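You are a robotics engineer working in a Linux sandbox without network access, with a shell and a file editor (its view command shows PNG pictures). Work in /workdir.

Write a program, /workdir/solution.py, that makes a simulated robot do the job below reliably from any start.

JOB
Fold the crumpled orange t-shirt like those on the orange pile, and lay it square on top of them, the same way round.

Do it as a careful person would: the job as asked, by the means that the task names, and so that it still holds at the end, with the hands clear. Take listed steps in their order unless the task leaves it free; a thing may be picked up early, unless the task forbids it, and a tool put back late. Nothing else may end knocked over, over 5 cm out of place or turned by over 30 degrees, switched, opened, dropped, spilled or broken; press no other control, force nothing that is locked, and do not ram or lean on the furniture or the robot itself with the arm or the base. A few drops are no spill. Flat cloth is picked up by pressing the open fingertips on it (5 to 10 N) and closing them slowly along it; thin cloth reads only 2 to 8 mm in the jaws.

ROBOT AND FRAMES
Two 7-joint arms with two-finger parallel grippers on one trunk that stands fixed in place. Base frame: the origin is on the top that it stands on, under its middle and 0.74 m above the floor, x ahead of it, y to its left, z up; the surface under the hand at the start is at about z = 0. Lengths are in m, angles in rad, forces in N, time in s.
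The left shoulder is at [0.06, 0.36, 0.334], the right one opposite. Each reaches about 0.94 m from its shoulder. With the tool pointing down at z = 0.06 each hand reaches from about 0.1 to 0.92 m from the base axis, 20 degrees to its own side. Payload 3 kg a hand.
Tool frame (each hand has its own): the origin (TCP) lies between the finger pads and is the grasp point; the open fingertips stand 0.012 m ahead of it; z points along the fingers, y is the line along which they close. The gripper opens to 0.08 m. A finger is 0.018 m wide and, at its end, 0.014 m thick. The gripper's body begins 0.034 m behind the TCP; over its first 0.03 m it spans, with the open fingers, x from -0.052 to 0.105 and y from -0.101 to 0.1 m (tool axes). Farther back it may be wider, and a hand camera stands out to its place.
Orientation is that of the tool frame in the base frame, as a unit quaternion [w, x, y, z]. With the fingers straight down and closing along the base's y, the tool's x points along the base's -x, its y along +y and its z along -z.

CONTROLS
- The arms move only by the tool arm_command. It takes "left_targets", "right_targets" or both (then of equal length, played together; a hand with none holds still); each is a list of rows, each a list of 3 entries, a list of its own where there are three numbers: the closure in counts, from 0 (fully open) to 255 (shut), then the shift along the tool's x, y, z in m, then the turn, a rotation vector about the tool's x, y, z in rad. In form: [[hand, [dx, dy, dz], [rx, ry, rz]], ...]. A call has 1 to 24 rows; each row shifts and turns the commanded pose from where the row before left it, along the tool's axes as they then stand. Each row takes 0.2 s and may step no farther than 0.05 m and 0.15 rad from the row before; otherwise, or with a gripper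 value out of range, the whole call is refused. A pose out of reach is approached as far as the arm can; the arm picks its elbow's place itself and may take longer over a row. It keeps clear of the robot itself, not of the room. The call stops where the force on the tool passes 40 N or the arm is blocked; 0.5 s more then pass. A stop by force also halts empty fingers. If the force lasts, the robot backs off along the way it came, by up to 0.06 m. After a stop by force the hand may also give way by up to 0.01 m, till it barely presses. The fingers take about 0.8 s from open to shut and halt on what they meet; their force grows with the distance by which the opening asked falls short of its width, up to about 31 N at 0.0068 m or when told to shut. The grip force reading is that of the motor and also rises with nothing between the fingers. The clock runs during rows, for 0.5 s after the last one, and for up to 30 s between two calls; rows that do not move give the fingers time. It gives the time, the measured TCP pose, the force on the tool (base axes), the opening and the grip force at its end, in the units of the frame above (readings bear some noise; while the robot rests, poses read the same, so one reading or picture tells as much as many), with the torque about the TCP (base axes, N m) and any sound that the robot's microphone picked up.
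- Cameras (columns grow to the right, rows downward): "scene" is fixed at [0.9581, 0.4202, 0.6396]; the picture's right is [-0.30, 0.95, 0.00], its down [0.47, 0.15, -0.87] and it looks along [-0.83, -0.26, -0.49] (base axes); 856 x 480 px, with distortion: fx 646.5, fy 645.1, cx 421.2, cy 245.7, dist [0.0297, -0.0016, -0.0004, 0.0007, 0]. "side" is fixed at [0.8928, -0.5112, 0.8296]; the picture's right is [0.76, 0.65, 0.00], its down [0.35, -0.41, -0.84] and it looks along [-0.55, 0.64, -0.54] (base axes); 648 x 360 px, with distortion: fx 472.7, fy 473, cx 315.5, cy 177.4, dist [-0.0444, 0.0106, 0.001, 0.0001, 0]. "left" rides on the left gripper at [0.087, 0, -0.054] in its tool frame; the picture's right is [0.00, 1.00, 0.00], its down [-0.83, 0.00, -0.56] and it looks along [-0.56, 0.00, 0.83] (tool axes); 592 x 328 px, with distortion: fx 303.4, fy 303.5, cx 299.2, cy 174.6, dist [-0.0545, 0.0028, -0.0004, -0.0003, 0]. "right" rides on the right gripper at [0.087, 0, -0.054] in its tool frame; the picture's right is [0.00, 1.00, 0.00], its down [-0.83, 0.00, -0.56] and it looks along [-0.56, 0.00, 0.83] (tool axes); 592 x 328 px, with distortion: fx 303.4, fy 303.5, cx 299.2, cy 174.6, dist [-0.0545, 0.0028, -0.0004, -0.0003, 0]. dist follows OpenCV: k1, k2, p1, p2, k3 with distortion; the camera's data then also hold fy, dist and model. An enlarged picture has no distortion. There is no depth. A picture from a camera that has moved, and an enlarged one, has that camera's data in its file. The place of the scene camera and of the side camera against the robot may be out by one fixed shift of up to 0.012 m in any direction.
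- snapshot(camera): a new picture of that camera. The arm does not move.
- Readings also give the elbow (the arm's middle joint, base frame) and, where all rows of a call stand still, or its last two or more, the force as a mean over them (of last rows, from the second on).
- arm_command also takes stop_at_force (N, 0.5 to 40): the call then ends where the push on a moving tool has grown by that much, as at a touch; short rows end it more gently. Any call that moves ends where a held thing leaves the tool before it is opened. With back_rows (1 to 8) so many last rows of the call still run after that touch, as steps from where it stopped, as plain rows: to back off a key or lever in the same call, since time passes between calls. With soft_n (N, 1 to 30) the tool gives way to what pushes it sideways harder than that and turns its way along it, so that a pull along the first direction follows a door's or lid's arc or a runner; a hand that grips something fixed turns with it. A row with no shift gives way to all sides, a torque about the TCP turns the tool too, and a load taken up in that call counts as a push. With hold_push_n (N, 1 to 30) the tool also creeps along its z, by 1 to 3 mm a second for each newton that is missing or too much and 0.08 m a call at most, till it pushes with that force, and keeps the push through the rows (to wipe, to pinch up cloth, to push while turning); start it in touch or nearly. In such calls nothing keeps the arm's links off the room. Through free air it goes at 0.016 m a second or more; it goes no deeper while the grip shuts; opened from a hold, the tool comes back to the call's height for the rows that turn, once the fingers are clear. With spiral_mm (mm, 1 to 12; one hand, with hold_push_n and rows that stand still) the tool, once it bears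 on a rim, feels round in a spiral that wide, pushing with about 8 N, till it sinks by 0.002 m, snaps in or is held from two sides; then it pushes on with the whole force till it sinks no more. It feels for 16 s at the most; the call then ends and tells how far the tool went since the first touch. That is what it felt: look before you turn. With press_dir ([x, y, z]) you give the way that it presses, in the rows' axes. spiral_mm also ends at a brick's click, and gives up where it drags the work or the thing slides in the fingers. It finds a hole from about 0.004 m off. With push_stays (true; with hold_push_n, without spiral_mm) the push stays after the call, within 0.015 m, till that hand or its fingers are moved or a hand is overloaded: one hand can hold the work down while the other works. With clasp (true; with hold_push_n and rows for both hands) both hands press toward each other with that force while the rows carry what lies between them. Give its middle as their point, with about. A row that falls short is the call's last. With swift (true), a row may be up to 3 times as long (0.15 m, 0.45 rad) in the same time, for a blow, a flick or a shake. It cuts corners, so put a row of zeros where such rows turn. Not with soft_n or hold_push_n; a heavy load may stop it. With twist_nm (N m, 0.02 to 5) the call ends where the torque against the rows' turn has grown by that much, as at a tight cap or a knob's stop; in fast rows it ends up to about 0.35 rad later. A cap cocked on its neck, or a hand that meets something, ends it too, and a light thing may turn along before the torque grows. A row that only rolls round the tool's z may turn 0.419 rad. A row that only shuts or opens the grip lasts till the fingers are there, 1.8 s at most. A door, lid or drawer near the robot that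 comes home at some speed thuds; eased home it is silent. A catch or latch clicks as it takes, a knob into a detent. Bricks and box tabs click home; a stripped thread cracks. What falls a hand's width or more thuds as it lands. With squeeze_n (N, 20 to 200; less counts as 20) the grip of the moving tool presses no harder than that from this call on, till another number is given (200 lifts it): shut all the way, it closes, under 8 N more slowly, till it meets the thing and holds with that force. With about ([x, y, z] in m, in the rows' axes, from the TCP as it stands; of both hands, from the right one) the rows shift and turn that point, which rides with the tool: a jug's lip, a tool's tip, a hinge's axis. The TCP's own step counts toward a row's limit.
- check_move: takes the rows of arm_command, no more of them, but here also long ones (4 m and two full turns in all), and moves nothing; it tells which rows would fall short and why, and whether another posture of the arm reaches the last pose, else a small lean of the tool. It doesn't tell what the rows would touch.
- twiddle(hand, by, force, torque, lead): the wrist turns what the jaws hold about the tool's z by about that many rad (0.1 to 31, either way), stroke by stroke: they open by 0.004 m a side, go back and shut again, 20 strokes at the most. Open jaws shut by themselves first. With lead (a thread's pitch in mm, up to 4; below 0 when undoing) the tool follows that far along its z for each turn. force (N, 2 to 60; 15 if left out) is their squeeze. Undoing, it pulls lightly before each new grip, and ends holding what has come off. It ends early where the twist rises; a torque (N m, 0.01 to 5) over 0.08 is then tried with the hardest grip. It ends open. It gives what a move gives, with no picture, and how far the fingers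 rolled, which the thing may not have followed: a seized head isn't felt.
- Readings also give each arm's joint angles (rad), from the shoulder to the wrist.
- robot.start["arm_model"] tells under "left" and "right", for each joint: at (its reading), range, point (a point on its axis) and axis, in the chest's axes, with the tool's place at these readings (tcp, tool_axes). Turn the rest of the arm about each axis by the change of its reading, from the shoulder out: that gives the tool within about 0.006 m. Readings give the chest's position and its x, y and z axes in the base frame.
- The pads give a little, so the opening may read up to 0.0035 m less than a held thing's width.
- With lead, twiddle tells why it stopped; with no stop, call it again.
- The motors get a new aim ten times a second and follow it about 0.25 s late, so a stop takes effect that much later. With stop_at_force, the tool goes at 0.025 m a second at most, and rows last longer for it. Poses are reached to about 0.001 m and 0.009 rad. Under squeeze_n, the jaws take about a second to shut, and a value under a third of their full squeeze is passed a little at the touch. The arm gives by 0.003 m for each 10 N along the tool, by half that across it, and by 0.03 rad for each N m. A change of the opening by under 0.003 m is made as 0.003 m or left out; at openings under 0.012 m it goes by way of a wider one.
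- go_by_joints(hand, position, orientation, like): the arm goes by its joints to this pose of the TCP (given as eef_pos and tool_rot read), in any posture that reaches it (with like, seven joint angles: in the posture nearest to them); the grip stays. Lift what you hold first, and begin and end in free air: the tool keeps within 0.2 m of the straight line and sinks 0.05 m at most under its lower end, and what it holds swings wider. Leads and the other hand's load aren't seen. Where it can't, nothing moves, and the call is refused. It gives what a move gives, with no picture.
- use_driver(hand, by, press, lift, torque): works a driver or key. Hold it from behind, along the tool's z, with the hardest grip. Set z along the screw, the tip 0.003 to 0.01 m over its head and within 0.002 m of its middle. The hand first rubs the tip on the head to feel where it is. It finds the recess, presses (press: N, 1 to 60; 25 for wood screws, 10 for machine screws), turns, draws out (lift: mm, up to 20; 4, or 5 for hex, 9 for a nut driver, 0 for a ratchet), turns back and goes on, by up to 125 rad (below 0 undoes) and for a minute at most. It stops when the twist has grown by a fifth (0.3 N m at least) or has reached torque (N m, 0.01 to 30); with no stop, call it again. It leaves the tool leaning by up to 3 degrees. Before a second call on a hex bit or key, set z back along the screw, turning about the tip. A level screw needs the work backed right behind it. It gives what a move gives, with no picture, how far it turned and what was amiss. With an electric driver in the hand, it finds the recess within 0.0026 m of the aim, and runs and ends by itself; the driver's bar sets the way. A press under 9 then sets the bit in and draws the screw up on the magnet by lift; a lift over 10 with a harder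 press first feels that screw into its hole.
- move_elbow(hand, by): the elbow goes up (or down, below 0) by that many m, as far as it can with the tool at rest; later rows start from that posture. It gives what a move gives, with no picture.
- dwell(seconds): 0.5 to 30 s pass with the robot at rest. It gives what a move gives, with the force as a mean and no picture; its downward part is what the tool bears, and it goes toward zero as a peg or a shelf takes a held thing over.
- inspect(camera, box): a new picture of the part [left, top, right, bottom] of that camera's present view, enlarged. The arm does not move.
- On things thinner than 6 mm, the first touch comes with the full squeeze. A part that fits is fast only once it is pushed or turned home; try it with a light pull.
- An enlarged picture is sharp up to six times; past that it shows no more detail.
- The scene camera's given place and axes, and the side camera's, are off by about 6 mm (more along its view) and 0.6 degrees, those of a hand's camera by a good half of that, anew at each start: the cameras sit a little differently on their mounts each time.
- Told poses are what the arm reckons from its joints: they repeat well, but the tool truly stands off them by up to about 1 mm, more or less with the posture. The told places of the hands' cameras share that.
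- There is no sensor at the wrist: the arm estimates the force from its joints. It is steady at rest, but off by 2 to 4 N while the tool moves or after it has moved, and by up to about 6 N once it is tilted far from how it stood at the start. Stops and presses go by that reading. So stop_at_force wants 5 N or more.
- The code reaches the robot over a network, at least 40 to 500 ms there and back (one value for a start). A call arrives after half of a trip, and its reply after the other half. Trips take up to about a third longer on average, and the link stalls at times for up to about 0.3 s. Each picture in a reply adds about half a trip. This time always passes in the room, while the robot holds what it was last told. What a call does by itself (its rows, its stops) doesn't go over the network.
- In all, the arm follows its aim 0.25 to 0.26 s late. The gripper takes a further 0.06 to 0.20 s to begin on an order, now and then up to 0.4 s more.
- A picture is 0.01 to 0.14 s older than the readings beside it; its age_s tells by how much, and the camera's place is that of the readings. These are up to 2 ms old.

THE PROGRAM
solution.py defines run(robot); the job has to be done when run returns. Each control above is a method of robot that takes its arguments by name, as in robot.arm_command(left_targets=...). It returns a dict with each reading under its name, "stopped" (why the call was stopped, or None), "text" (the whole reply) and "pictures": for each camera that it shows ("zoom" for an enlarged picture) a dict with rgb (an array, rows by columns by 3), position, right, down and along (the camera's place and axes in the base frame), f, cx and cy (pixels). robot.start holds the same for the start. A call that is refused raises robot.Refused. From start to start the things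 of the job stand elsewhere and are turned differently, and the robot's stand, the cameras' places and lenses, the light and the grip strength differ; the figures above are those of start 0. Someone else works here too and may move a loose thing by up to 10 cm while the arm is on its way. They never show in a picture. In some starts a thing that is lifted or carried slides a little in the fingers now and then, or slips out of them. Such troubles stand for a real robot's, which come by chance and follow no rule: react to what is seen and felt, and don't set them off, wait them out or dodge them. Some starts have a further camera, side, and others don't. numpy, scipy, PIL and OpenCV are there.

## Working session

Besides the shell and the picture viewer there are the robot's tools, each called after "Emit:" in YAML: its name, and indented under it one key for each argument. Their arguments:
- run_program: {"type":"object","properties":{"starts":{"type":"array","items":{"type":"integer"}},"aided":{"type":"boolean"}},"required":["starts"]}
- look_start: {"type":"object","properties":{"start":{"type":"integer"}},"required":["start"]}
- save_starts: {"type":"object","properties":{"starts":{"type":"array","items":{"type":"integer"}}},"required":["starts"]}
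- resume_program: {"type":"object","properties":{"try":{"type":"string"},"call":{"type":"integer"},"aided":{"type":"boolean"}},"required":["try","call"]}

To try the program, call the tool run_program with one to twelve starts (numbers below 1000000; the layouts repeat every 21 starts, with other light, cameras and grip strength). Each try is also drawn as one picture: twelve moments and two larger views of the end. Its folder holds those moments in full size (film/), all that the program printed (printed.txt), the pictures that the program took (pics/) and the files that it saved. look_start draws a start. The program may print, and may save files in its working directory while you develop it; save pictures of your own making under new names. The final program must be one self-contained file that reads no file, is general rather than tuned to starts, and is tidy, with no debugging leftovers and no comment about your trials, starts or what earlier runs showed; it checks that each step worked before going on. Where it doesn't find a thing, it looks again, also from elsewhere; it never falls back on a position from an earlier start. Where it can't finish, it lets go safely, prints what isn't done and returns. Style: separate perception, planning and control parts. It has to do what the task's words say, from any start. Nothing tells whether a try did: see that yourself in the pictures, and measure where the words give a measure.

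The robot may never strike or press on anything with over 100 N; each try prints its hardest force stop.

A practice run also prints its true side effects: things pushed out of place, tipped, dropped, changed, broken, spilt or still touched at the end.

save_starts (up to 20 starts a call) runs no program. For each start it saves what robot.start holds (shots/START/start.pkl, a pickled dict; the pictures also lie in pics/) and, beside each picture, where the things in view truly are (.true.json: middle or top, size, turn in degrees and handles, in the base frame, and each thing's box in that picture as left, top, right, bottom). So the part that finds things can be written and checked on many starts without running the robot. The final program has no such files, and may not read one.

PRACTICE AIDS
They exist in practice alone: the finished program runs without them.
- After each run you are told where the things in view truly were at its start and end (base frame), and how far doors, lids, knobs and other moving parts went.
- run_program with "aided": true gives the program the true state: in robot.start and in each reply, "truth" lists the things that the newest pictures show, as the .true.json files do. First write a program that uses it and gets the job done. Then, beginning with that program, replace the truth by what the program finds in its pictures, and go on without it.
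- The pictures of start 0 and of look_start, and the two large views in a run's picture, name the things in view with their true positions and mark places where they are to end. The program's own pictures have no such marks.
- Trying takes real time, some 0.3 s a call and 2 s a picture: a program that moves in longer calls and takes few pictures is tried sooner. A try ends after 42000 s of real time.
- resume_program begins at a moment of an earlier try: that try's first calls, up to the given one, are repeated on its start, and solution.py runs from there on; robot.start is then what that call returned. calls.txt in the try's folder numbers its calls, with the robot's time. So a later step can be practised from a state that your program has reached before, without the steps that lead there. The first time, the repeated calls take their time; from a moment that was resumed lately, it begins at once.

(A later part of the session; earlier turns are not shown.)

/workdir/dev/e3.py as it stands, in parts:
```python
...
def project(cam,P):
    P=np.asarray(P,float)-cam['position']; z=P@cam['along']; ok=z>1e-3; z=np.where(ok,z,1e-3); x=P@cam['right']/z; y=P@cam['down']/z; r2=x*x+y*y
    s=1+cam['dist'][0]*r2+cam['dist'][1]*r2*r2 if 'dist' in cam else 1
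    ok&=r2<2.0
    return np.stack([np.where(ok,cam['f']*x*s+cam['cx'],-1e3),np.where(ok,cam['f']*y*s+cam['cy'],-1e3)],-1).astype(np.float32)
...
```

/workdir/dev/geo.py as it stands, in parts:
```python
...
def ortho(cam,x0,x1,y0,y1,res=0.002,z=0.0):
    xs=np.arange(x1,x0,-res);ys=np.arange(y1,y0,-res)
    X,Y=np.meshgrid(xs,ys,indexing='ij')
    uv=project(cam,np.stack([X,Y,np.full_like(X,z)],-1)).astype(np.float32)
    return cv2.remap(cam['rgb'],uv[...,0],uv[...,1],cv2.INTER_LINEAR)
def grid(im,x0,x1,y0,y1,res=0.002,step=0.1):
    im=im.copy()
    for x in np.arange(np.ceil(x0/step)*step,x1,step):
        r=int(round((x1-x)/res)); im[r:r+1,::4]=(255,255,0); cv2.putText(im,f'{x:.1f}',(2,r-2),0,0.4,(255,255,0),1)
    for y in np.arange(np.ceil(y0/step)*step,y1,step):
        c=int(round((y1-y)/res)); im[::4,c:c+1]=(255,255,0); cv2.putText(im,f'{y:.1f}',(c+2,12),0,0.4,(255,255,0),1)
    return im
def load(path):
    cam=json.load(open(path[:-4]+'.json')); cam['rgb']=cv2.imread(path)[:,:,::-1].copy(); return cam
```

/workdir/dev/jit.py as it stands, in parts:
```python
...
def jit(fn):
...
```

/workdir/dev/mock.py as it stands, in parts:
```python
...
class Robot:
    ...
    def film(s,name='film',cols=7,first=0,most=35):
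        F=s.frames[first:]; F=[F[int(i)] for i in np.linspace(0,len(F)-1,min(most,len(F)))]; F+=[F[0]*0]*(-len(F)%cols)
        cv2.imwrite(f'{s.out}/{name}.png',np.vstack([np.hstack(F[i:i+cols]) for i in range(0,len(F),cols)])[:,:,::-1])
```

```bash
cd /workdir; cat > dev/sheet.py <<'E'
import sys,glob,cv2,numpy as np,os
def sheet(files,out='/workdir/pics/o.png',w=444,cols=4):
    ims=[]
    for f in files:
        i=cv2.resize(cv2.imread(f),(w,int(w*0.555)),interpolation=cv2.INTER_AREA); p=f.split('/'); cv2.putText(i,p[-3].split('start')[-1]+':'+p[-1][:-4],(3,14),0,.5,(0,255,255),1); ims.append(i)
    ims+=[ims[0]*0]*(-len(ims)%cols); cv2.imwrite(out,np.vstack([np.hstack(ims[i:i+cols]) for i in range(0,len(ims),cols)]))
if __name__=='__main__':
    sheet([f for d in sys.argv[1:] for f in sorted(glob.glob(d+'/pics/*.png')) if not f.split('/')[-1].startswith('000')])
E
python3 dev/sheet.py runs/005_start2; python3 - <<'E'
import re
for l in open('/workdir/runs/005_start2/log.txt'):
    l=re.sub(r'(\d\.\d\d\d)\d+',r'\1',l.rstrip()).replace(', ',',')
    if 'own_c' in l: print('      ',l.split("'own_corners':")[1])
    else: print(l.split('stopped')[0])
E
```

```text
variant 3
pile [0.350 0.575] heap [0.360 0.177]
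grabbed t=7.3 real=178 l: p=[0.419,0.419,0.498] F=[1.0,-0.6,0.4] w=0.08 r: p=[0.356,0.175,0.044] F=[-1.0,0.3,1.4] w=0.009 None
        [[0.308,0.212,0.001],[0.371,0.173,0.001],[0.398,0.081,0.009],[0.309,0.127,0.013]],'lies_open': 0.18,'neck': [0.402,0.071,0.004]}
hung t=12.2 real=531 l: p=[0.419,0.320,0.42] F=[1.7,0.5,1.5] w=0.08 r: p=[0.378,-0.028,0.680] F=[-1.1,1.0,-0.6] w=0.008 None
        [[0.329,0.047,0.375],[0.363,0.009,0.406],[0.392,-0.052,0.546],[0.348,-0.021,0.494]],'lies_open': 0.12,'neck': [0.439,-0.088,0.584]}
low 0.228
trailed t=15.7 real=782 l: p=[0.419,0.320,0.419] F=[1.3,-0.1,1.3] w=0.08 r: p=[0.421,-0.300,0.252] F=[-1.8,3.3,-1.1] w=0.008 None
        [[0.37,-0.151,0.002],[0.401,-0.228,0.001],[0.432,-0.32,0.116],[0.388,-0.282,0.065]],'lies_open': 0.15,'neck': [0.481,-0.357,0.155]}
tip [ 0.385 -0.155] [ 0.219 -0.975]
pinched t=23.1 real=1207 l: p=[0.391,-0.178,0.014] F=[0.2,1.1,8.8] w=0.004 r: p=[0.421,-0.300,0.252] F=[-1.4,0.8,-0.9] w=0.008 None
        [[0.383,-0.156,0.001],[0.4,-0.231,0.002],[0.433,-0.325,0.117],[0.389,-0.289,0.065]],'lies_open': 0.13,'neck': [0.482,-0.36,0.155]}
hung t=27.9 real=1318 l: p=[0.382,0.029,0.677] F=[0.7,0.3,-0.5] w=0.004 r: p=[0.419,-0.320,0.420] F=[-0.7,0.7,0.0] w=0.079 None
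        [[0.38,0.054,0.665],[0.323,0.047,0.431],[0.424,0.02,0.186],[0.357,0.049,0.333]],'lies_open': 0.09,'neck': [0.381,-0.074,0.241]}
low 0.144
trailed t=31.9 real=1385 l: p=[0.419,0.301,0.336] F=[1.2,-0.4,1.5] w=0.004 r: p=[0.419,-0.320,0.42] F=[-1.2,0.6,0.8] w=0.079 None
        [[0.417,0.326,0.324],[0.4,0.325,0.084],[0.492,0.042,0.002],[0.421,0.275,0.001]],'lies_open': 0.18,'neck': [0.432,0.07,0.003]}
tip [0.475 0.036] [-0.059  0.998 ]
pinched t=38.5 real=1516 l: p=[0.419,0.300,0.336] F=[1.0,0.9,0.2] w=0.004 r: p=[0.474,0.058,0.014] F=[-1.3,0.3,6.2] w=0.008 None
        [[0.417,0.325,0.324],[0.402,0.316,0.083],[0.476,0.048,0.005],[0.421,0.275,0.001]],'lies_open': 0.17,'neck': [0.47,0.073,0.001]}
raised t=41.3 real=1588 l: p=[0.500,0.198,0.560] F=[0.1,0.2,-0.1] w=0.004 r: p=[0.5,-0.197,0.556] F=[-1.1,1.8,-0.6] w=0.008 None
        [[0.499,0.222,0.547],[0.524,0.077,0.322],[0.502,-0.207,0.547],[0.503,-0.046,0.292]],'lies_open': 0.2,'neck': [0.478,-0.198,0.524]}
stretched t=45.0 real=1692 l: p=[0.500,0.257,0.559] F=[1.6,-4.2,0.7] w=0.004 r: p=[0.499,-0.257,0.559] F=[-1.4,5.8,-0.4] w=0.008 
        [[0.498,0.282,0.546],[0.517,0.075,0.363],[0.502,-0.268,0.55],[0.487,-0.018,0.357]],'lies_open': 0.14,'neck': [0.497,-0.241,0.521]}
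shaken t=47.4 real=1763 l: p=[0.5,0.250,0.560] F=[-0.3,-1.0,0.3] w=0.004 r: p=[0.500,-0.250,0.560] F=[-2.0,2.3,-0.5] w=0.008 None
        [[0.498,0.274,0.548],[0.519,0.076,0.352],[0.502,-0.261,0.551],[0.484,-0.022,0.344]],'lies_open': 0.14,'neck': [0.496,-0.238,0.521]}
laid t=53.9 real=2013 l: p=[0.268,0.250,0.040] F=[0.4,-0.7,0.2] w=0.08 r: p=[0.272,-0.250,0.038] F=[-1.0,1.2,0.1] w=0.08 None
        [[0.237,0.262,0.01],[0.46,0.083,0.01],[0.278,-0.26,0.005],[0.448,-0.025,0.001]],'lies_open': 0.46,'neck': [0.268,-0.238,0.002]}
looked t=56.3 real=2034 l: p=[0.421,0.199,0.599] F=[0.9,0.2,0.4] w=0.08 r: p=[0.418,-0.201,0.600] F=[-0.4,1.1,0.4] w=0.08 None
        [[0.237,0.262,0.01],[0.46,0.083,0.01],[0.278,-0.26,0.005],[0.448,-0.025,0.001]],'lies_open': 0.46,'neck': [0.268,-0.238,0.002]}
pinched t=69.6 real=2273 l: p=[0.420,-0.016,0.014] F=[-0.3,-1.3,7.0] w=0.004 r: p=[0.280,-0.234,0.017] F=[-2.7,1.1,7.1] w=0.008 None
        [[0.229,0.252,0.011],[0.463,0.089,0.01],[0.278,-0.255,0.013],[0.444,-0.019,0.012]],'lies_open': 0.43,'neck': [0.302,-0.237,0.003]}
raised t=72.9 real=2377 l: p=[0.420,-0.014,0.169] F=[-0.5,-0.3,-1.6] w=0.004 r: p=[0.281,-0.232,0.104] F=[-0.8,2.2,-0.6] w=0.008 None
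        [[0.245,0.198,0.01],[0.444,0.03,0.069],[0.28,-0.253,0.101],[0.445,-0.017,0.167]],'lies_open': 0.29,'neck': [0.314,-0.228,0.093]}
stretched t=76.9 real=2486 l: p=[0.428,0.022,0.211] F=[-1.7,-3.4,1.0] w=0.004 r: p=[0.305,-0.243,0.155] F=[1.4,5.2,0.2] w=0.008 
        [[0.262,0.158,0.01],[0.401,0.07,0.086],[0.304,-0.263,0.152],[0.453,0.02,0.209]],'lies_open': 0.24,'neck': [0.337,-0.222,0.147]}
shaken t=80.0 real=2578 l: p=[0.501,0.125,0.560] F=[-0.1,-0.4,-0.2] w=0.004 r: p=[0.500,-0.124,0.558] F=[-1.0,0.7,-0.4] w=0.008 None
        [[0.465,0.178,0.206],[0.455,-0.12,0.259],[0.499,-0.145,0.555],[0.528,0.123,0.558]],'lies_open': 0.12,'neck': [0.515,-0.106,0.524]}
laid t=86.1 real=2765 l: p=[0.270,0.124,0.04] F=[-0.7,-0.8,2.9] w=0.079 r: p=[0.269,-0.125,0.040] F=[-1.5,0.2,0.4] w=0.08 None
        [[0.521,0.159,0.002],[0.485,-0.147,0.008],[0.292,-0.128,0.029],[0.293,0.118,0.023]],'lies_open': 0.45,'neck': [0.282,-0.098,0.014]}
looked t=88.7 real=2804 l: p=[0.420,0.200,0.599] F=[-0.1,-0.3,1.0] w=0.08 r: p=[0.422,-0.199,0.599] F=[-0.5,-0.6,-0.8] w=0.08 None
        [[0.521,0.159,0.002],[0.485,-0.147,0.008],[0.268,-0.139,0.032],[0.292,0.119,0.023]],'lies_open': 0.47,'neck': [0.288,-0.096,0.012]}
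pinched t=101.8 real=2935 l: p=[0.500,0.139,0.016] F=[2.5,-1.3,7.2] w=0.004 r: p=[0.463,-0.125,0.014] F=[0.1,3.0,6.1] w=0.003 None
        [[0.51,0.163,0.007],[0.473,-0.143,0.013],[0.268,-0.139,0.032],[0.291,0.12,0.023]],'lies_open': 0.43,'neck': [0.288,-0.096,0.012]}
raised t=104.8 real=2982 l: p=[0.499,0.115,0.557] F=[1.5,0.8,0.0] w=0.003 r: p=[0.502,-0.113,0.556] F=[-1.6,3.1,-0.7] w=0.003 None
        [[0.51,0.087,0.549],[0.51,-0.096,0.556],[0.538,-0.148,0.19],[0.549,0.076,0.244]],'lies_open': 0.11,'neck': [0.521,0.052,0.149]}
stretched t=106.7 real=3009 l: p=[0.499,0.131,0.558] F=[0.0,-3.0,0.3] w=0.003 r: p=[0.500,-0.128,0.556] F=[-1.8,3.3,1.1] w=0.003 
        [[0.509,0.103,0.55],[0.509,-0.111,0.557],[0.511,-0.152,0.192],[0.57,0.125,0.245]],'lies_open': 0.1,'neck': [0.487,0.049,0.153]}
shaken t=109.2 real=3048 l: p=[0.499,0.123,0.559] F=[-0.1,-0.6,0.2] w=0.003 r: p=[0.501,-0.123,0.560] F=[-0.4,2.1,0.5] w=0.003 None
        [[0.509,0.094,0.551],[0.509,-0.105,0.56],[0.52,-0.159,0.194],[0.547,0.109,0.242]],'lies_open': 0.09,'neck': [0.502,0.053,0.148]}
laid t=115.7 real=3180 l: p=[0.200,0.123,0.040] F=[0.5,0.3,1.2] w=0.079 r: p=[0.200,-0.122,0.040] F=[-0.1,1.0,3.5] w=0.079 None
        [[0.224,0.116,0.025],[0.209,-0.105,0.032],[0.503,-0.187,0.008],[0.475,0.146,0.021]],'lies_open': 0.69,'neck': [0.545,0.064,0.002]}
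looked t=118.9 real=3215 l: p=[0.422,0.198,0.598] F=[-0.1,0.6,1.1] w=0.079 r: p=[0.421,-0.201,0.597] F=[-1.5,1.1,-0.5] w=0.08 None
        [[0.224,0.116,0.026],[0.201,-0.111,0.029],[0.503,-0.187,0.008],[0.475,0.146,0.021]],'lies_open': 0.69,'neck': [0.545,0.064,0.002]}
```

View /workdir/pics/o.png

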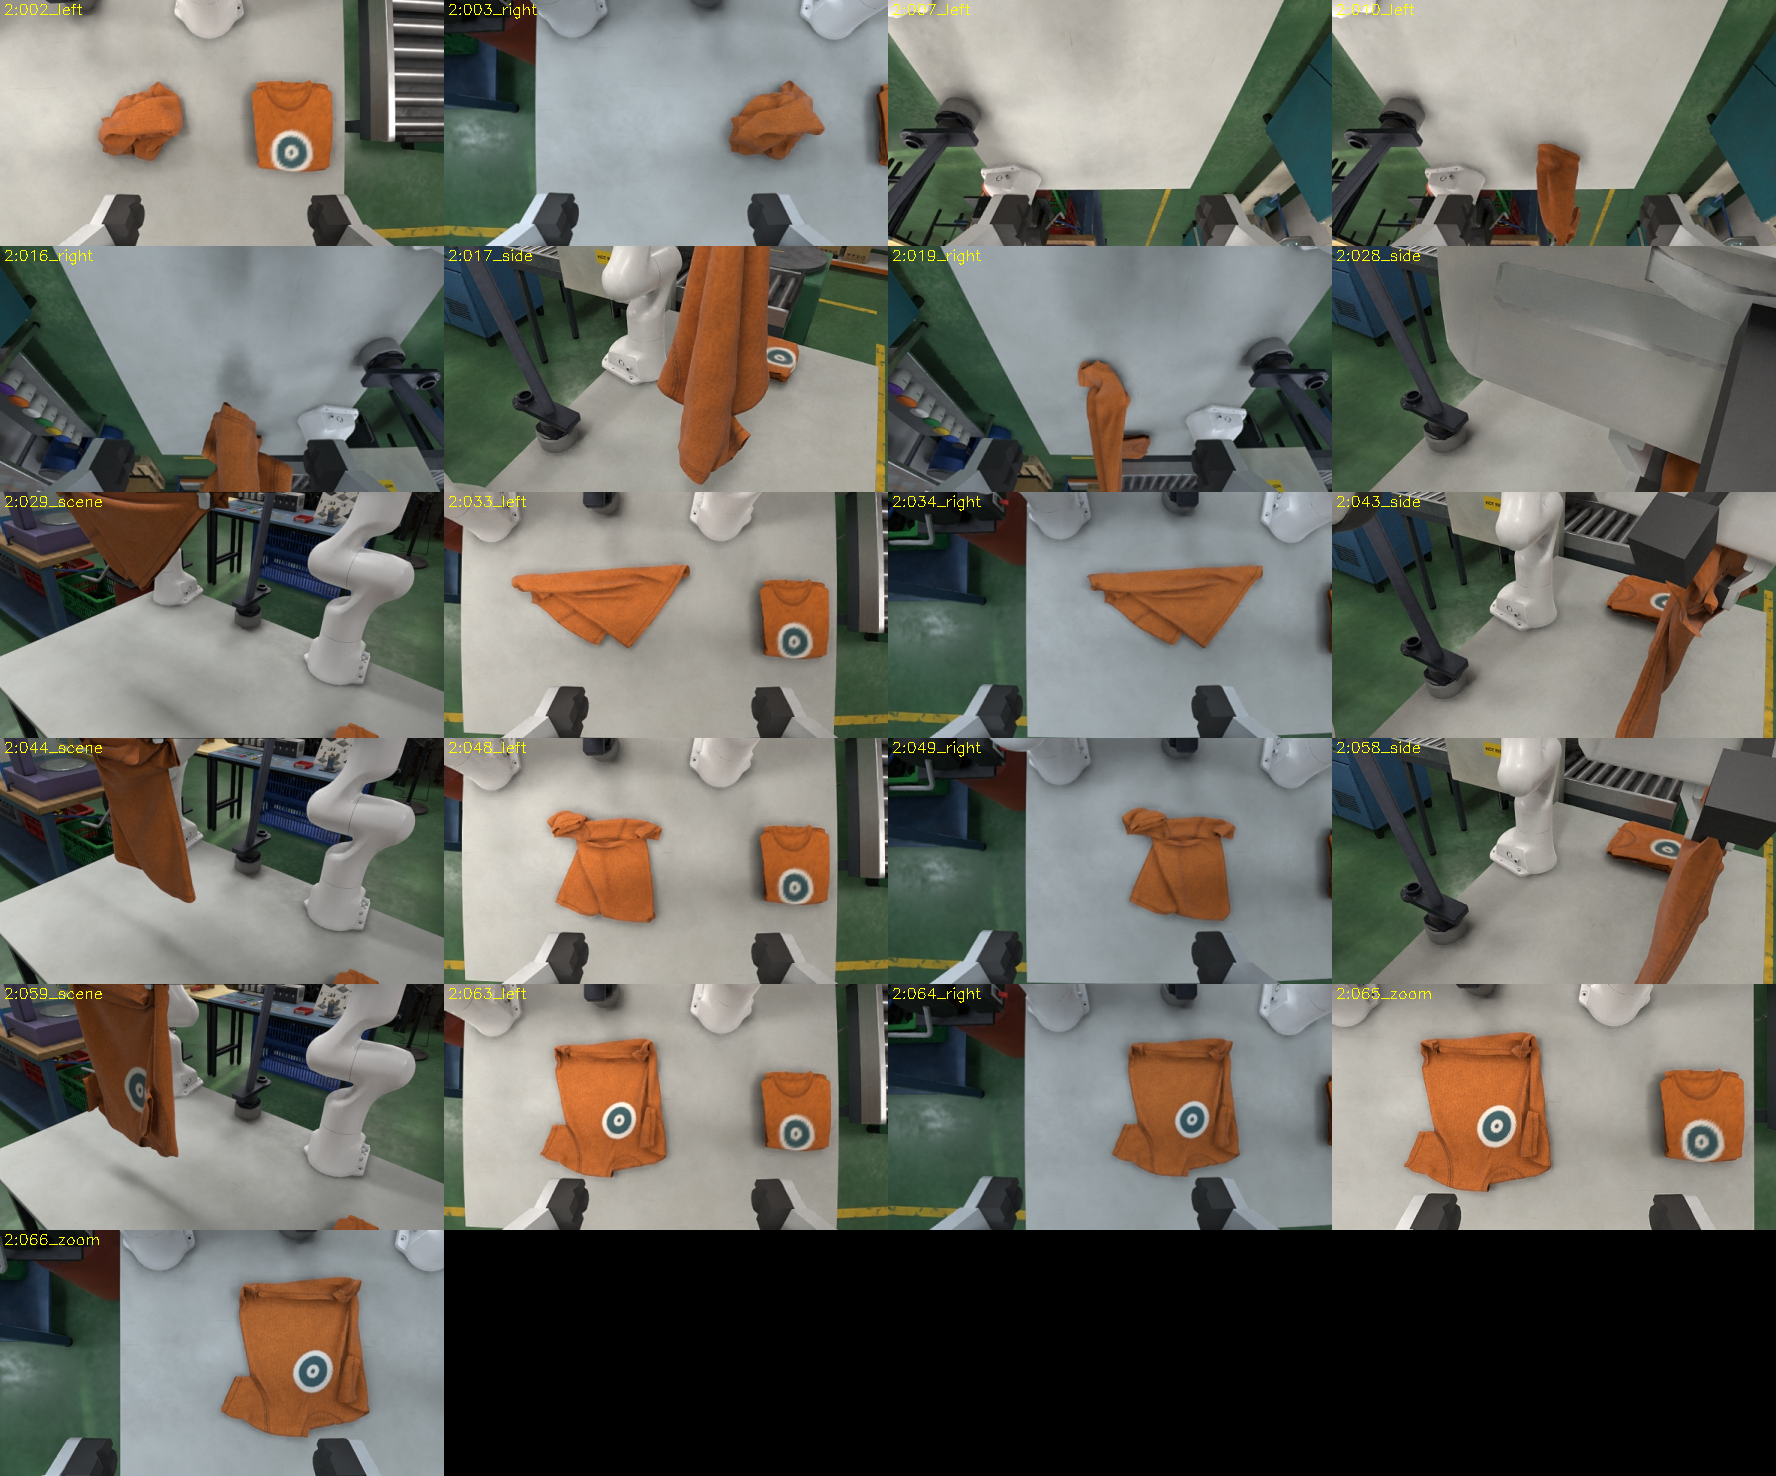

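```bash
cd /workdir
for s in 0 14 9 16 18; do echo "== $s"; grep -v own_c runs/005_start$s/log.txt | python3 -c "
import sys,re
o=[]
for l in sys.stdin:
    m=re.match(r'(\w+) t=(\S+) real=(\S+)',l)
    if m: o.append('%s %s/%s w=%s'%(m[1][:5],m[2],m[3],','.join(str(int(float(w)*1e4)/10) for w in re.findall(r'w=(\S+)',l) if float(w)<0.07)))
    else: o.append(l.strip()[:40])
print(' | '.join(o))"; done
python3 - <<'E'
import sys,glob; sys.path.insert(0,'dev')
from geo import *
B=(0.1,0.68,-0.42,0.38); ims=[]
for s in (0,14,9,16,2):
    row=[]
    for f in sorted(glob.glob(f'runs/005_start{s}/pics/*_left.png')):
        c=load(f)
        if c['position'][2]>0.66 and c['along'][2]<-0.99:
            im=grid(ortho(c,*B,res=0.0016,z=0.004),*B,res=0.0016); cv2.putText(im,f'{s}:'+f[-12:-9],(30,40),0,.7,(255,0,0),2); row.append(im)
    ims.append(np.hstack((row+[row[0]*0]*3)[:3]))
cv2.imwrite('pics/o.png',np.vstack(ims)[:,:,::-1])
E
```

```text
== 0
variant 0 | pile [0.30162027 0.52838628] heap [0.318 | pinch 10.1/249 w=7.1 | hung 13.2/406 w=7.1 | low 0.216 | trail 16.5/568 w=7.1 | tip [ 0.38427451 -0.02419608] [ 0.309399 | pinch 25.7/918 w=6.0,7.1 | hung 28.7/1014 w=4.9 | low 0.132 | trail 32.4/1139 w=4.9 | tip [0.39229268 0.02653659] [0.22985408  | pinch 39.1/1312 w=4.9,4.9 | raise 42.5/1401 w=4.9,4.9 | stret 46.2/1493 w=4.9,4.9 | shake 48.5/1547 w=4.9,4.9 | laid 54.8/1699 w= | looke 57.1/1728 w= | pinch 63.3/1742 w= | raise 65.1/1749 w=0.0,0.0 | stret 80.8/1791 w=0.0,0.0 | shake 83.1/1797 w=0.0,0.0 | laid 88.8/1831 w= | looke 93.0/1901 w=
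== 14
variant 1 | pile [0.35118527 0.48033851] heap [0.355 | pinch 7.1/168 w=6.5 | hung 11.6/344 w=6.1 | low 0.192 | trail 14.6/452 w=6.1 | tip [ 0.39178947 -0.00757895] [ 0.266932 | pinch 20.3/649 w=5.1,6.1 | hung 24.8/825 w=5.1 | low 0.096 | trail 27.8/925 w=5.1 | tip [0.467425 0.04995 ] [-0.0481836  0.9 | pinch 33.3/1108 w=5.1,7.5 | raise 35.7/1201 w=5.1,7.5 | stret 38.8/1284 w=5.1,7.5 | shake 40.9/1339 w=5.1,7.5 | laid 45.7/1469 w= | looke 47.9/1482 w= | pinch 54.9/1498 w=0.0,0.0 | raise 57.4/1505 w=0.0,0.0 | stret 59.6/1511 w=0.0,0.0 | shake 61.7/1518 w=0.0,0.0 | laid 66.8/1559 w= | looke 69.1/1573 w= | pinch 77.4/1594 w=0.0,0.0 | raise 80.6/1603 w=0.0,0.0 | stret 84.5/1613 w=0.0,0.0 | shake 87.4/1619 w=0.0,0.0 | laid 92.4/1659 w= | looke 94.6/1690 w=
== 9
variant 3 | pile [0.34243429 0.3831453 ] heap [ 0.31 | grabb 8.4/207 w=13.5 | hung 12.8/451 w=13.2 | low 0.249 | trail 16.5/639 w=13.2 | tip [ 0.39710345 -0.22948276] [ 0.153464 | pinch 23.9/954 w=4.2,13.2 | hung 29.3/1108 w=3.9 | low 0.054 | trail 33.7/1206 w=3.9 | tip [0.42902362 0.00573228] [0.06440162  | pinch 43.4/1368 w=3.9,6.0 | raise 47.0/1442 w=3.9,4.7 | stret 50.3/1506 w=3.9,4.7 | shake 52.7/1552 w=3.9,4.7 | laid 59.7/1704 w= | looke 62.2/1740 w= | pinch 72.6/1856 w=6.3,3.6 | raise 75.8/2016 w=6.0,3.0 | stret 77.6/2086 w=6.0,3.0 | shake 80.0/2145 w=6.0,3.0 | laid 85.9/2271 w= | looke 88.7/2302 w= | pinch 98.9/2428 w=2.7,6.3 | raise 101.8/2480 w=2.7,5.7 | stret 104.4/2524 w=2.7,0.0 | shake 106.8/2560 w=2.7,0.0 | laid 112.9/2650 w= | looke 115.7/2691 w=
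== 16
variant 1 | pile [0.35013719 0.38449994] heap [0.331 | pinch 7.9/201 w=8.8 | hung 12.3/399 w=8.8 | low 0.222 | trail 15.4/539 w=8.8 | tip [ 0.37135135 -0.07421622] [ 0.331115 | pinch 21.6/813 w=4.5,8.8 | hung 26.8/965 w=4.5 | low 0.084 | trail 30.5/1068 w=4.5 | tip [0.43333333 0.01952381] [0.06359599  | pinch 36.7/1239 w=4.5,4.7 | raise 40.1/1309 w=4.3,4.7 | stret 43.7/1378 w=4.3,4.7 | shake 45.9/1419 w=4.3,4.7 | laid 51.8/1535 w= | looke 54.2/1560 w= | pinch 62.5/1582 w=0.0,0.0 | raise 65.1/1588 w=0.0,0.0 | stret 70.2/1600 w=0.0,0.0 | shake 72.3/1606 w=0.0,0.0 | laid 77.5/1625 w= | looke 79.7/1636 w= | pinch 90.3/1817 w=4.0,7.6 | raise 93.3/1936 w=4.5,7.7 | stret 94.5/1996 w=4.7,7.9 | shake 96.8/2100 w=4.3,7.7 | laid 101.9/2258 w= | looke 105.0/2305 w=
== 18
variant 2 | pile [0.35385348 0.37809017] heap [0.337 | grabb 6.0/168 w=11.7 | hung 8.6/327 w=11.2 | low 0.255 | trail 11.8/508 w=11.2 | tip [ 0.41996226 -0.31928302] [-0.086627 | pinch 16.4/758 w=0.0,11.2 | hung 19.1/840 w=0.0
```

View /workdir/pics/o.png

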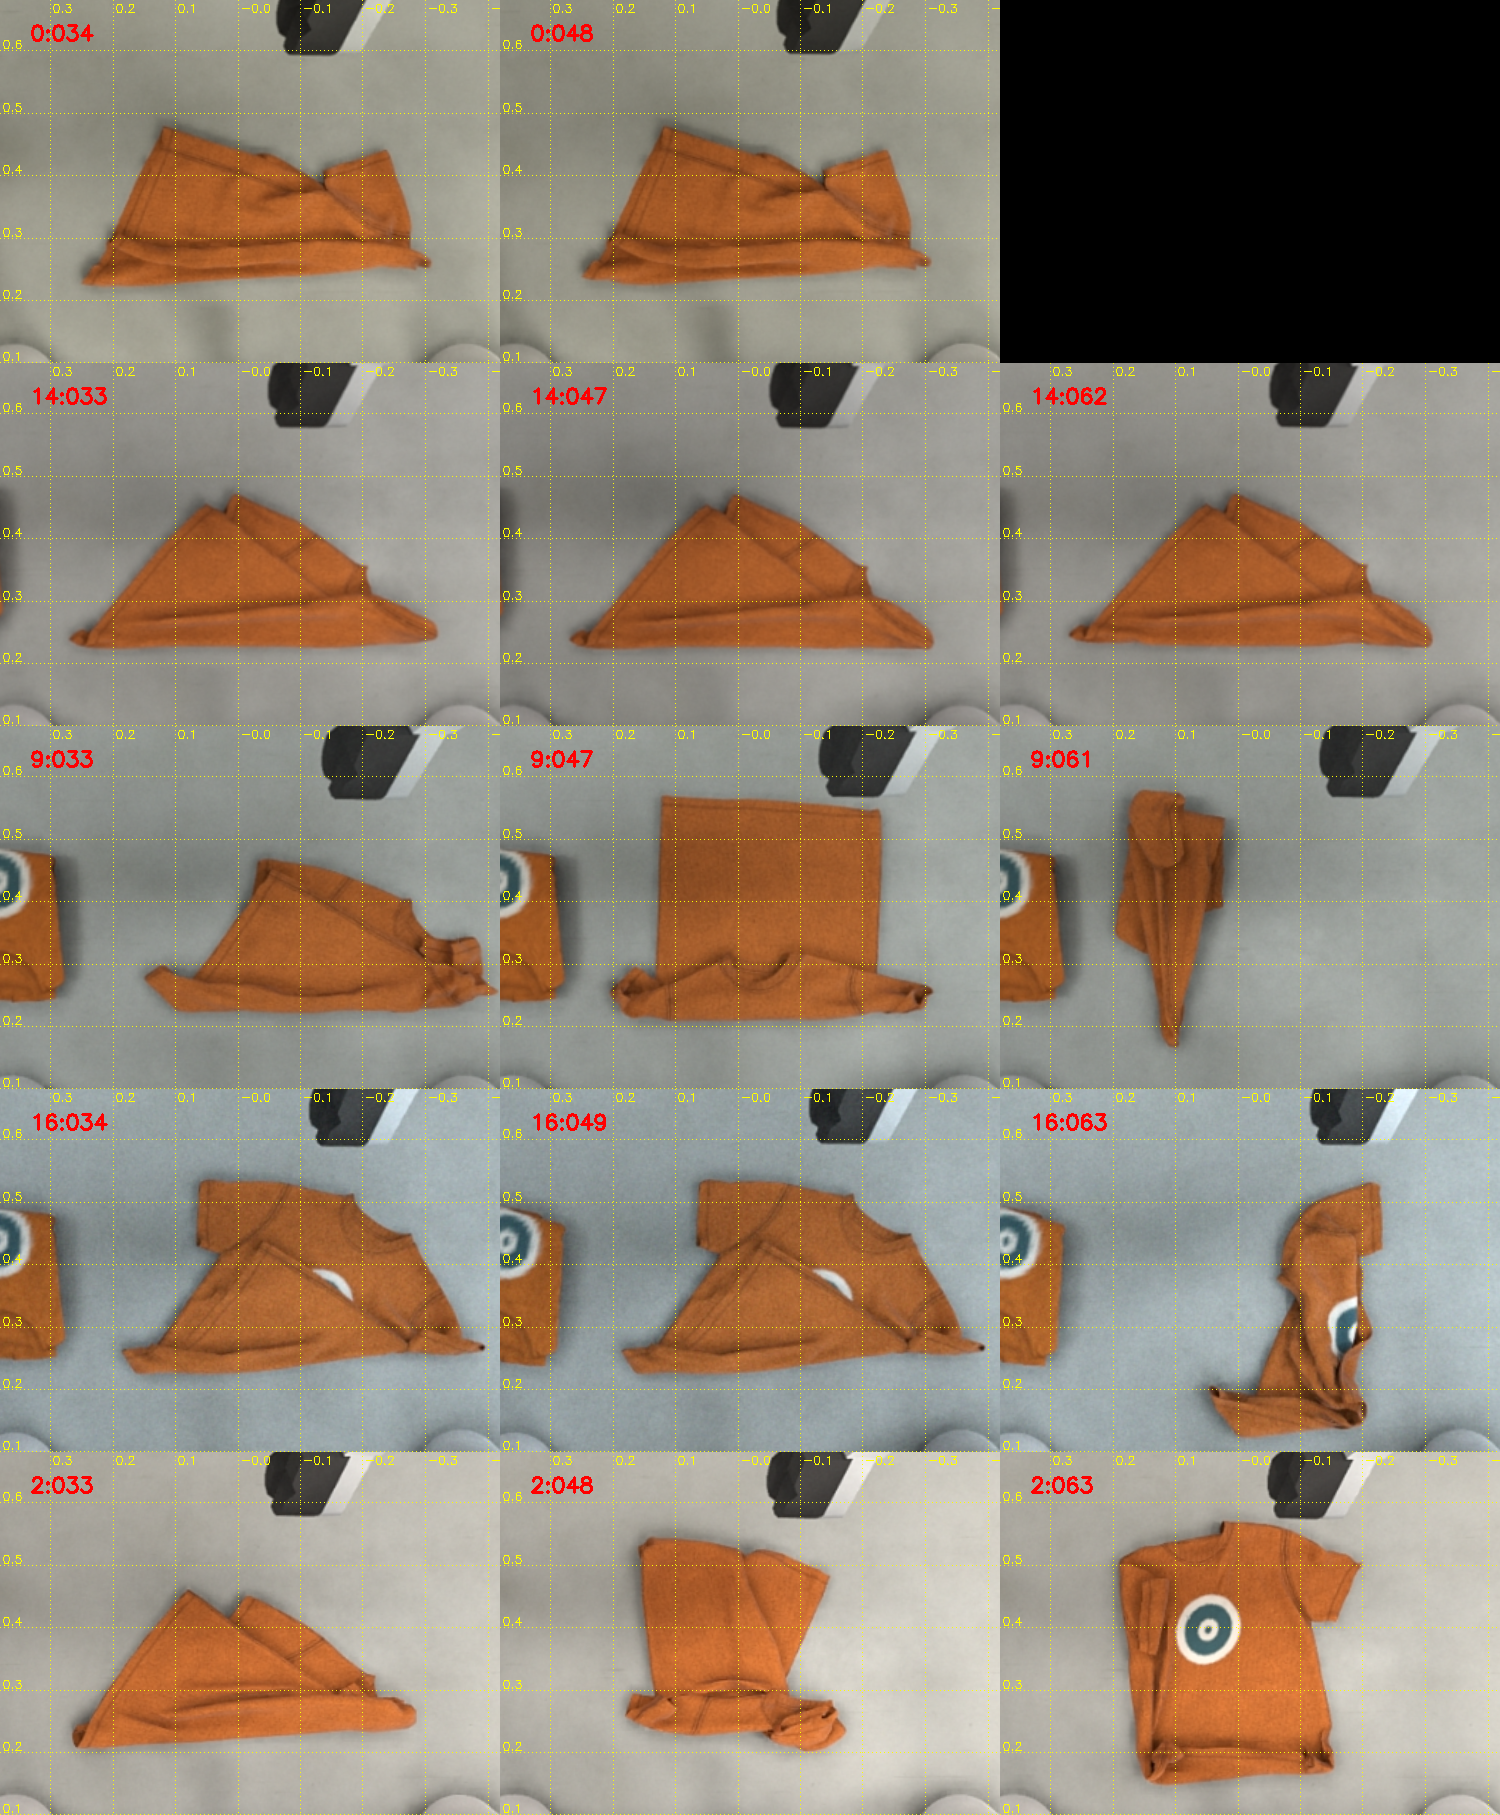

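```bash
cd /workdir; for s in 0 14 9 16 18 2; do stat -c '%y' runs/005_start$s/{solution.py,log.txt,printed.txt,pics,film,.} | cut -c12-19 | xargs echo $s; done
for s in 0 14 16 18; do echo == $s; python3 - $s <<'E'
import re,sys
L=open(f'/workdir/runs/005_start{sys.argv[1]}/log.txt').read().split('\n')
for i,l in enumerate(L):
    if l.startswith('pinched') and 'w=0.0 ' in l:
        print(re.sub(r'(\d\.\d\d\d)\d+',r'\1',l).replace(', ',',')[:170]); print('   ',L[i+1].split("'own_corners':")[1].replace(', ',',')[:100])
E
done; sed -n '20,30p' runs/005_start14/calls.txt | xargs
```

```text
0 14:25:18 14:57:00 14:50:12 14:57:05 14:57:34 14:57:34
14 14:25:14 14:53:25 14:52:08 14:53:27 14:53:53 14:53:53
9 14:25:15 15:10:07 15:07:21 15:10:12 15:10:40 15:10:40
16 14:25:16 15:03:42 14:58:33 15:03:45 15:04:12 15:04:12
18 14:25:17 14:39:18 14:39:18 14:33:55 14:39:38 14:39:38
2 14:25:18 15:18:54 15:15:28 15:18:58 15:19:23 15:19:23
== 0
== 14
pinched t=54.9 real=1498 l: p=[0.439,-0.001,0.083] F=[1.5,0.0,2.0] w=0.0 r: p=[0.279,-0.254,0.133] F=[-0.3,0.5,0.0] w=0.0 None 
     [[0.238,0.272,0.005],[0.456,0.053,0.01],[0.26,-0.286,0.038],[0.468,-0.003,0.008]],'lies_open': 0.46
pinched t=77.4 real=1594 l: p=[0.266,0.239,0.208] F=[-0.3,0.1,1.5] w=0.0 r: p=[0.432,0.027,0.164] F=[0.7,-1.8,1.2] w=0.0 None 
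     [[0.238,0.272,0.005],[0.456,0.053,0.01],[0.247,-0.287,0.023],[0.468,-0.003,0.008]],'lies_open': 0.4
== 16
pinched t=62.5 real=1582 l: p=[0.515,0.032,0.084] F=[-0.7,-1.3,3.6] w=0.0 r: p=[0.297,-0.342,0.177] F=[0.6,-0.2,1.8] w=0.0 None 
     [[0.266,0.18,0.005],[0.427,-0.034,0.012],[0.265,-0.385,0.005],[0.536,0.046,0.004]],'lies_open': 0.6
== 18
pinched t=16.4 real=758 l: p=[0.419,-0.275,0.116] F=[-1.5,0.7,0.6] w=0.0 r: p=[0.420,-0.371,0.224] F=[-0.7,-2.2,-0.8] w=0.011 None 
     [[0.442,-0.403,0.002],[0.422,-0.418,0.082],[0.432,-0.445,0.118],[0.389,-0.388,0.113]],'lies_open': 
20 38.8 s arm_command 21 40.9 s arm_command 22 41.0 s snapshot 23 41.2 s snapshot 24 45.7 s arm_command 25 47.9 s arm_command 26 48.0 s snapshot 27 48.2 s snapshot 28 52.5 s arm_command 29 54.9 s arm_command 30 57.4 s arm_command
```

View /workdir/runs/005_start14/film.png

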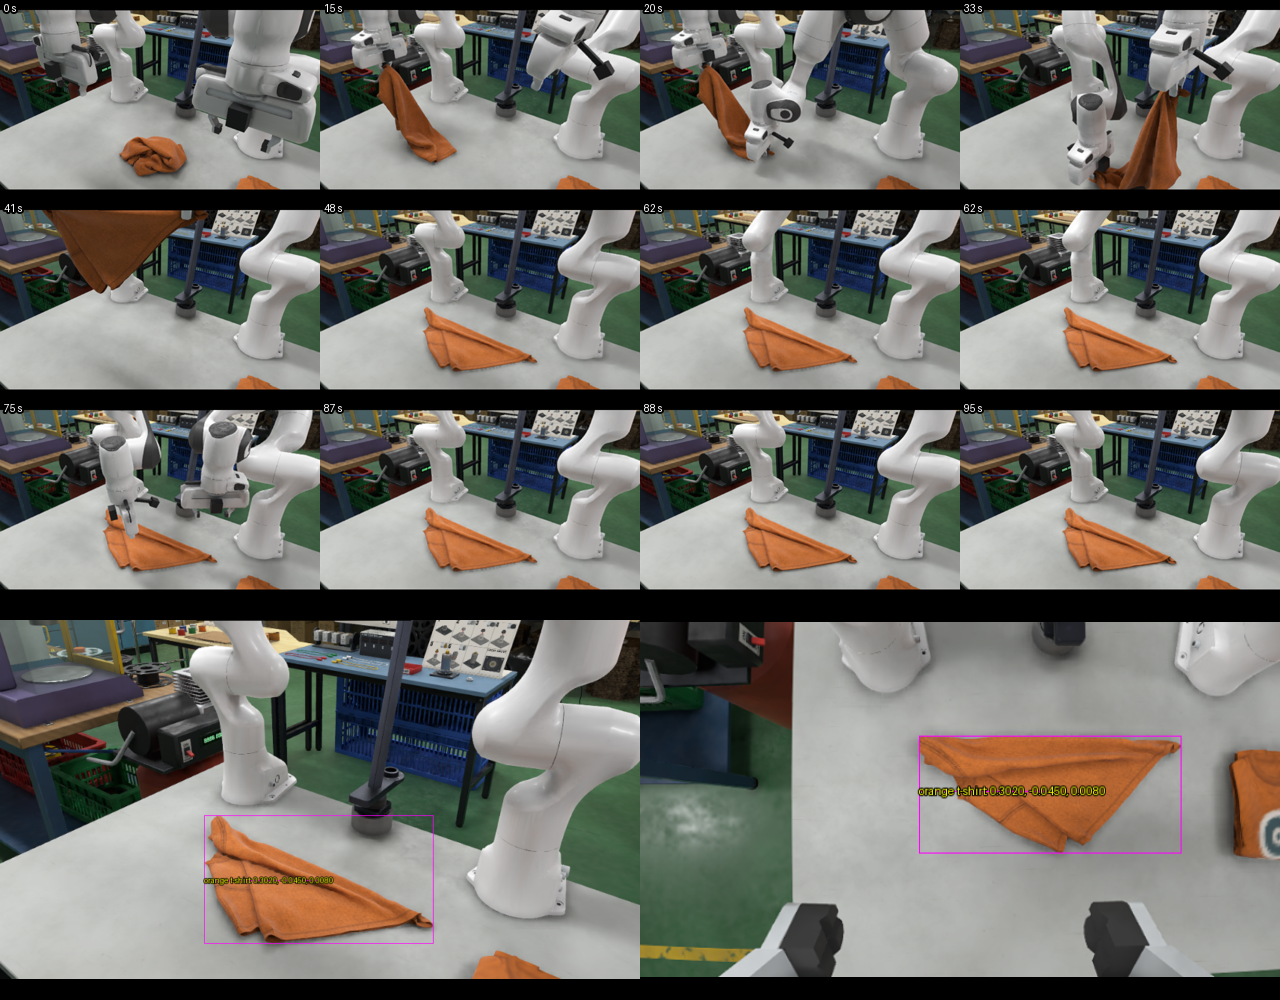

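```bash
cd /workdir; ls; ls dev runs
```

```text
dev
local
pics
runs
shots
solution.py
start0
dev:
cloth.py
e1.py
e2.py
e3.py
geo.py
heaps
jit.py
kin.py
lib0.py
mock.py
runlocal.py
sheet.py
t.py

runs:
003_start0
004_start1
004_start10
004_start11
004_start2
004_start20
004_start3
004_start4
004_start5
004_start6
004_start7
004_start8
004_start9
005_start0
005_start14
005_start16
005_start18
005_start2
005_start9
```

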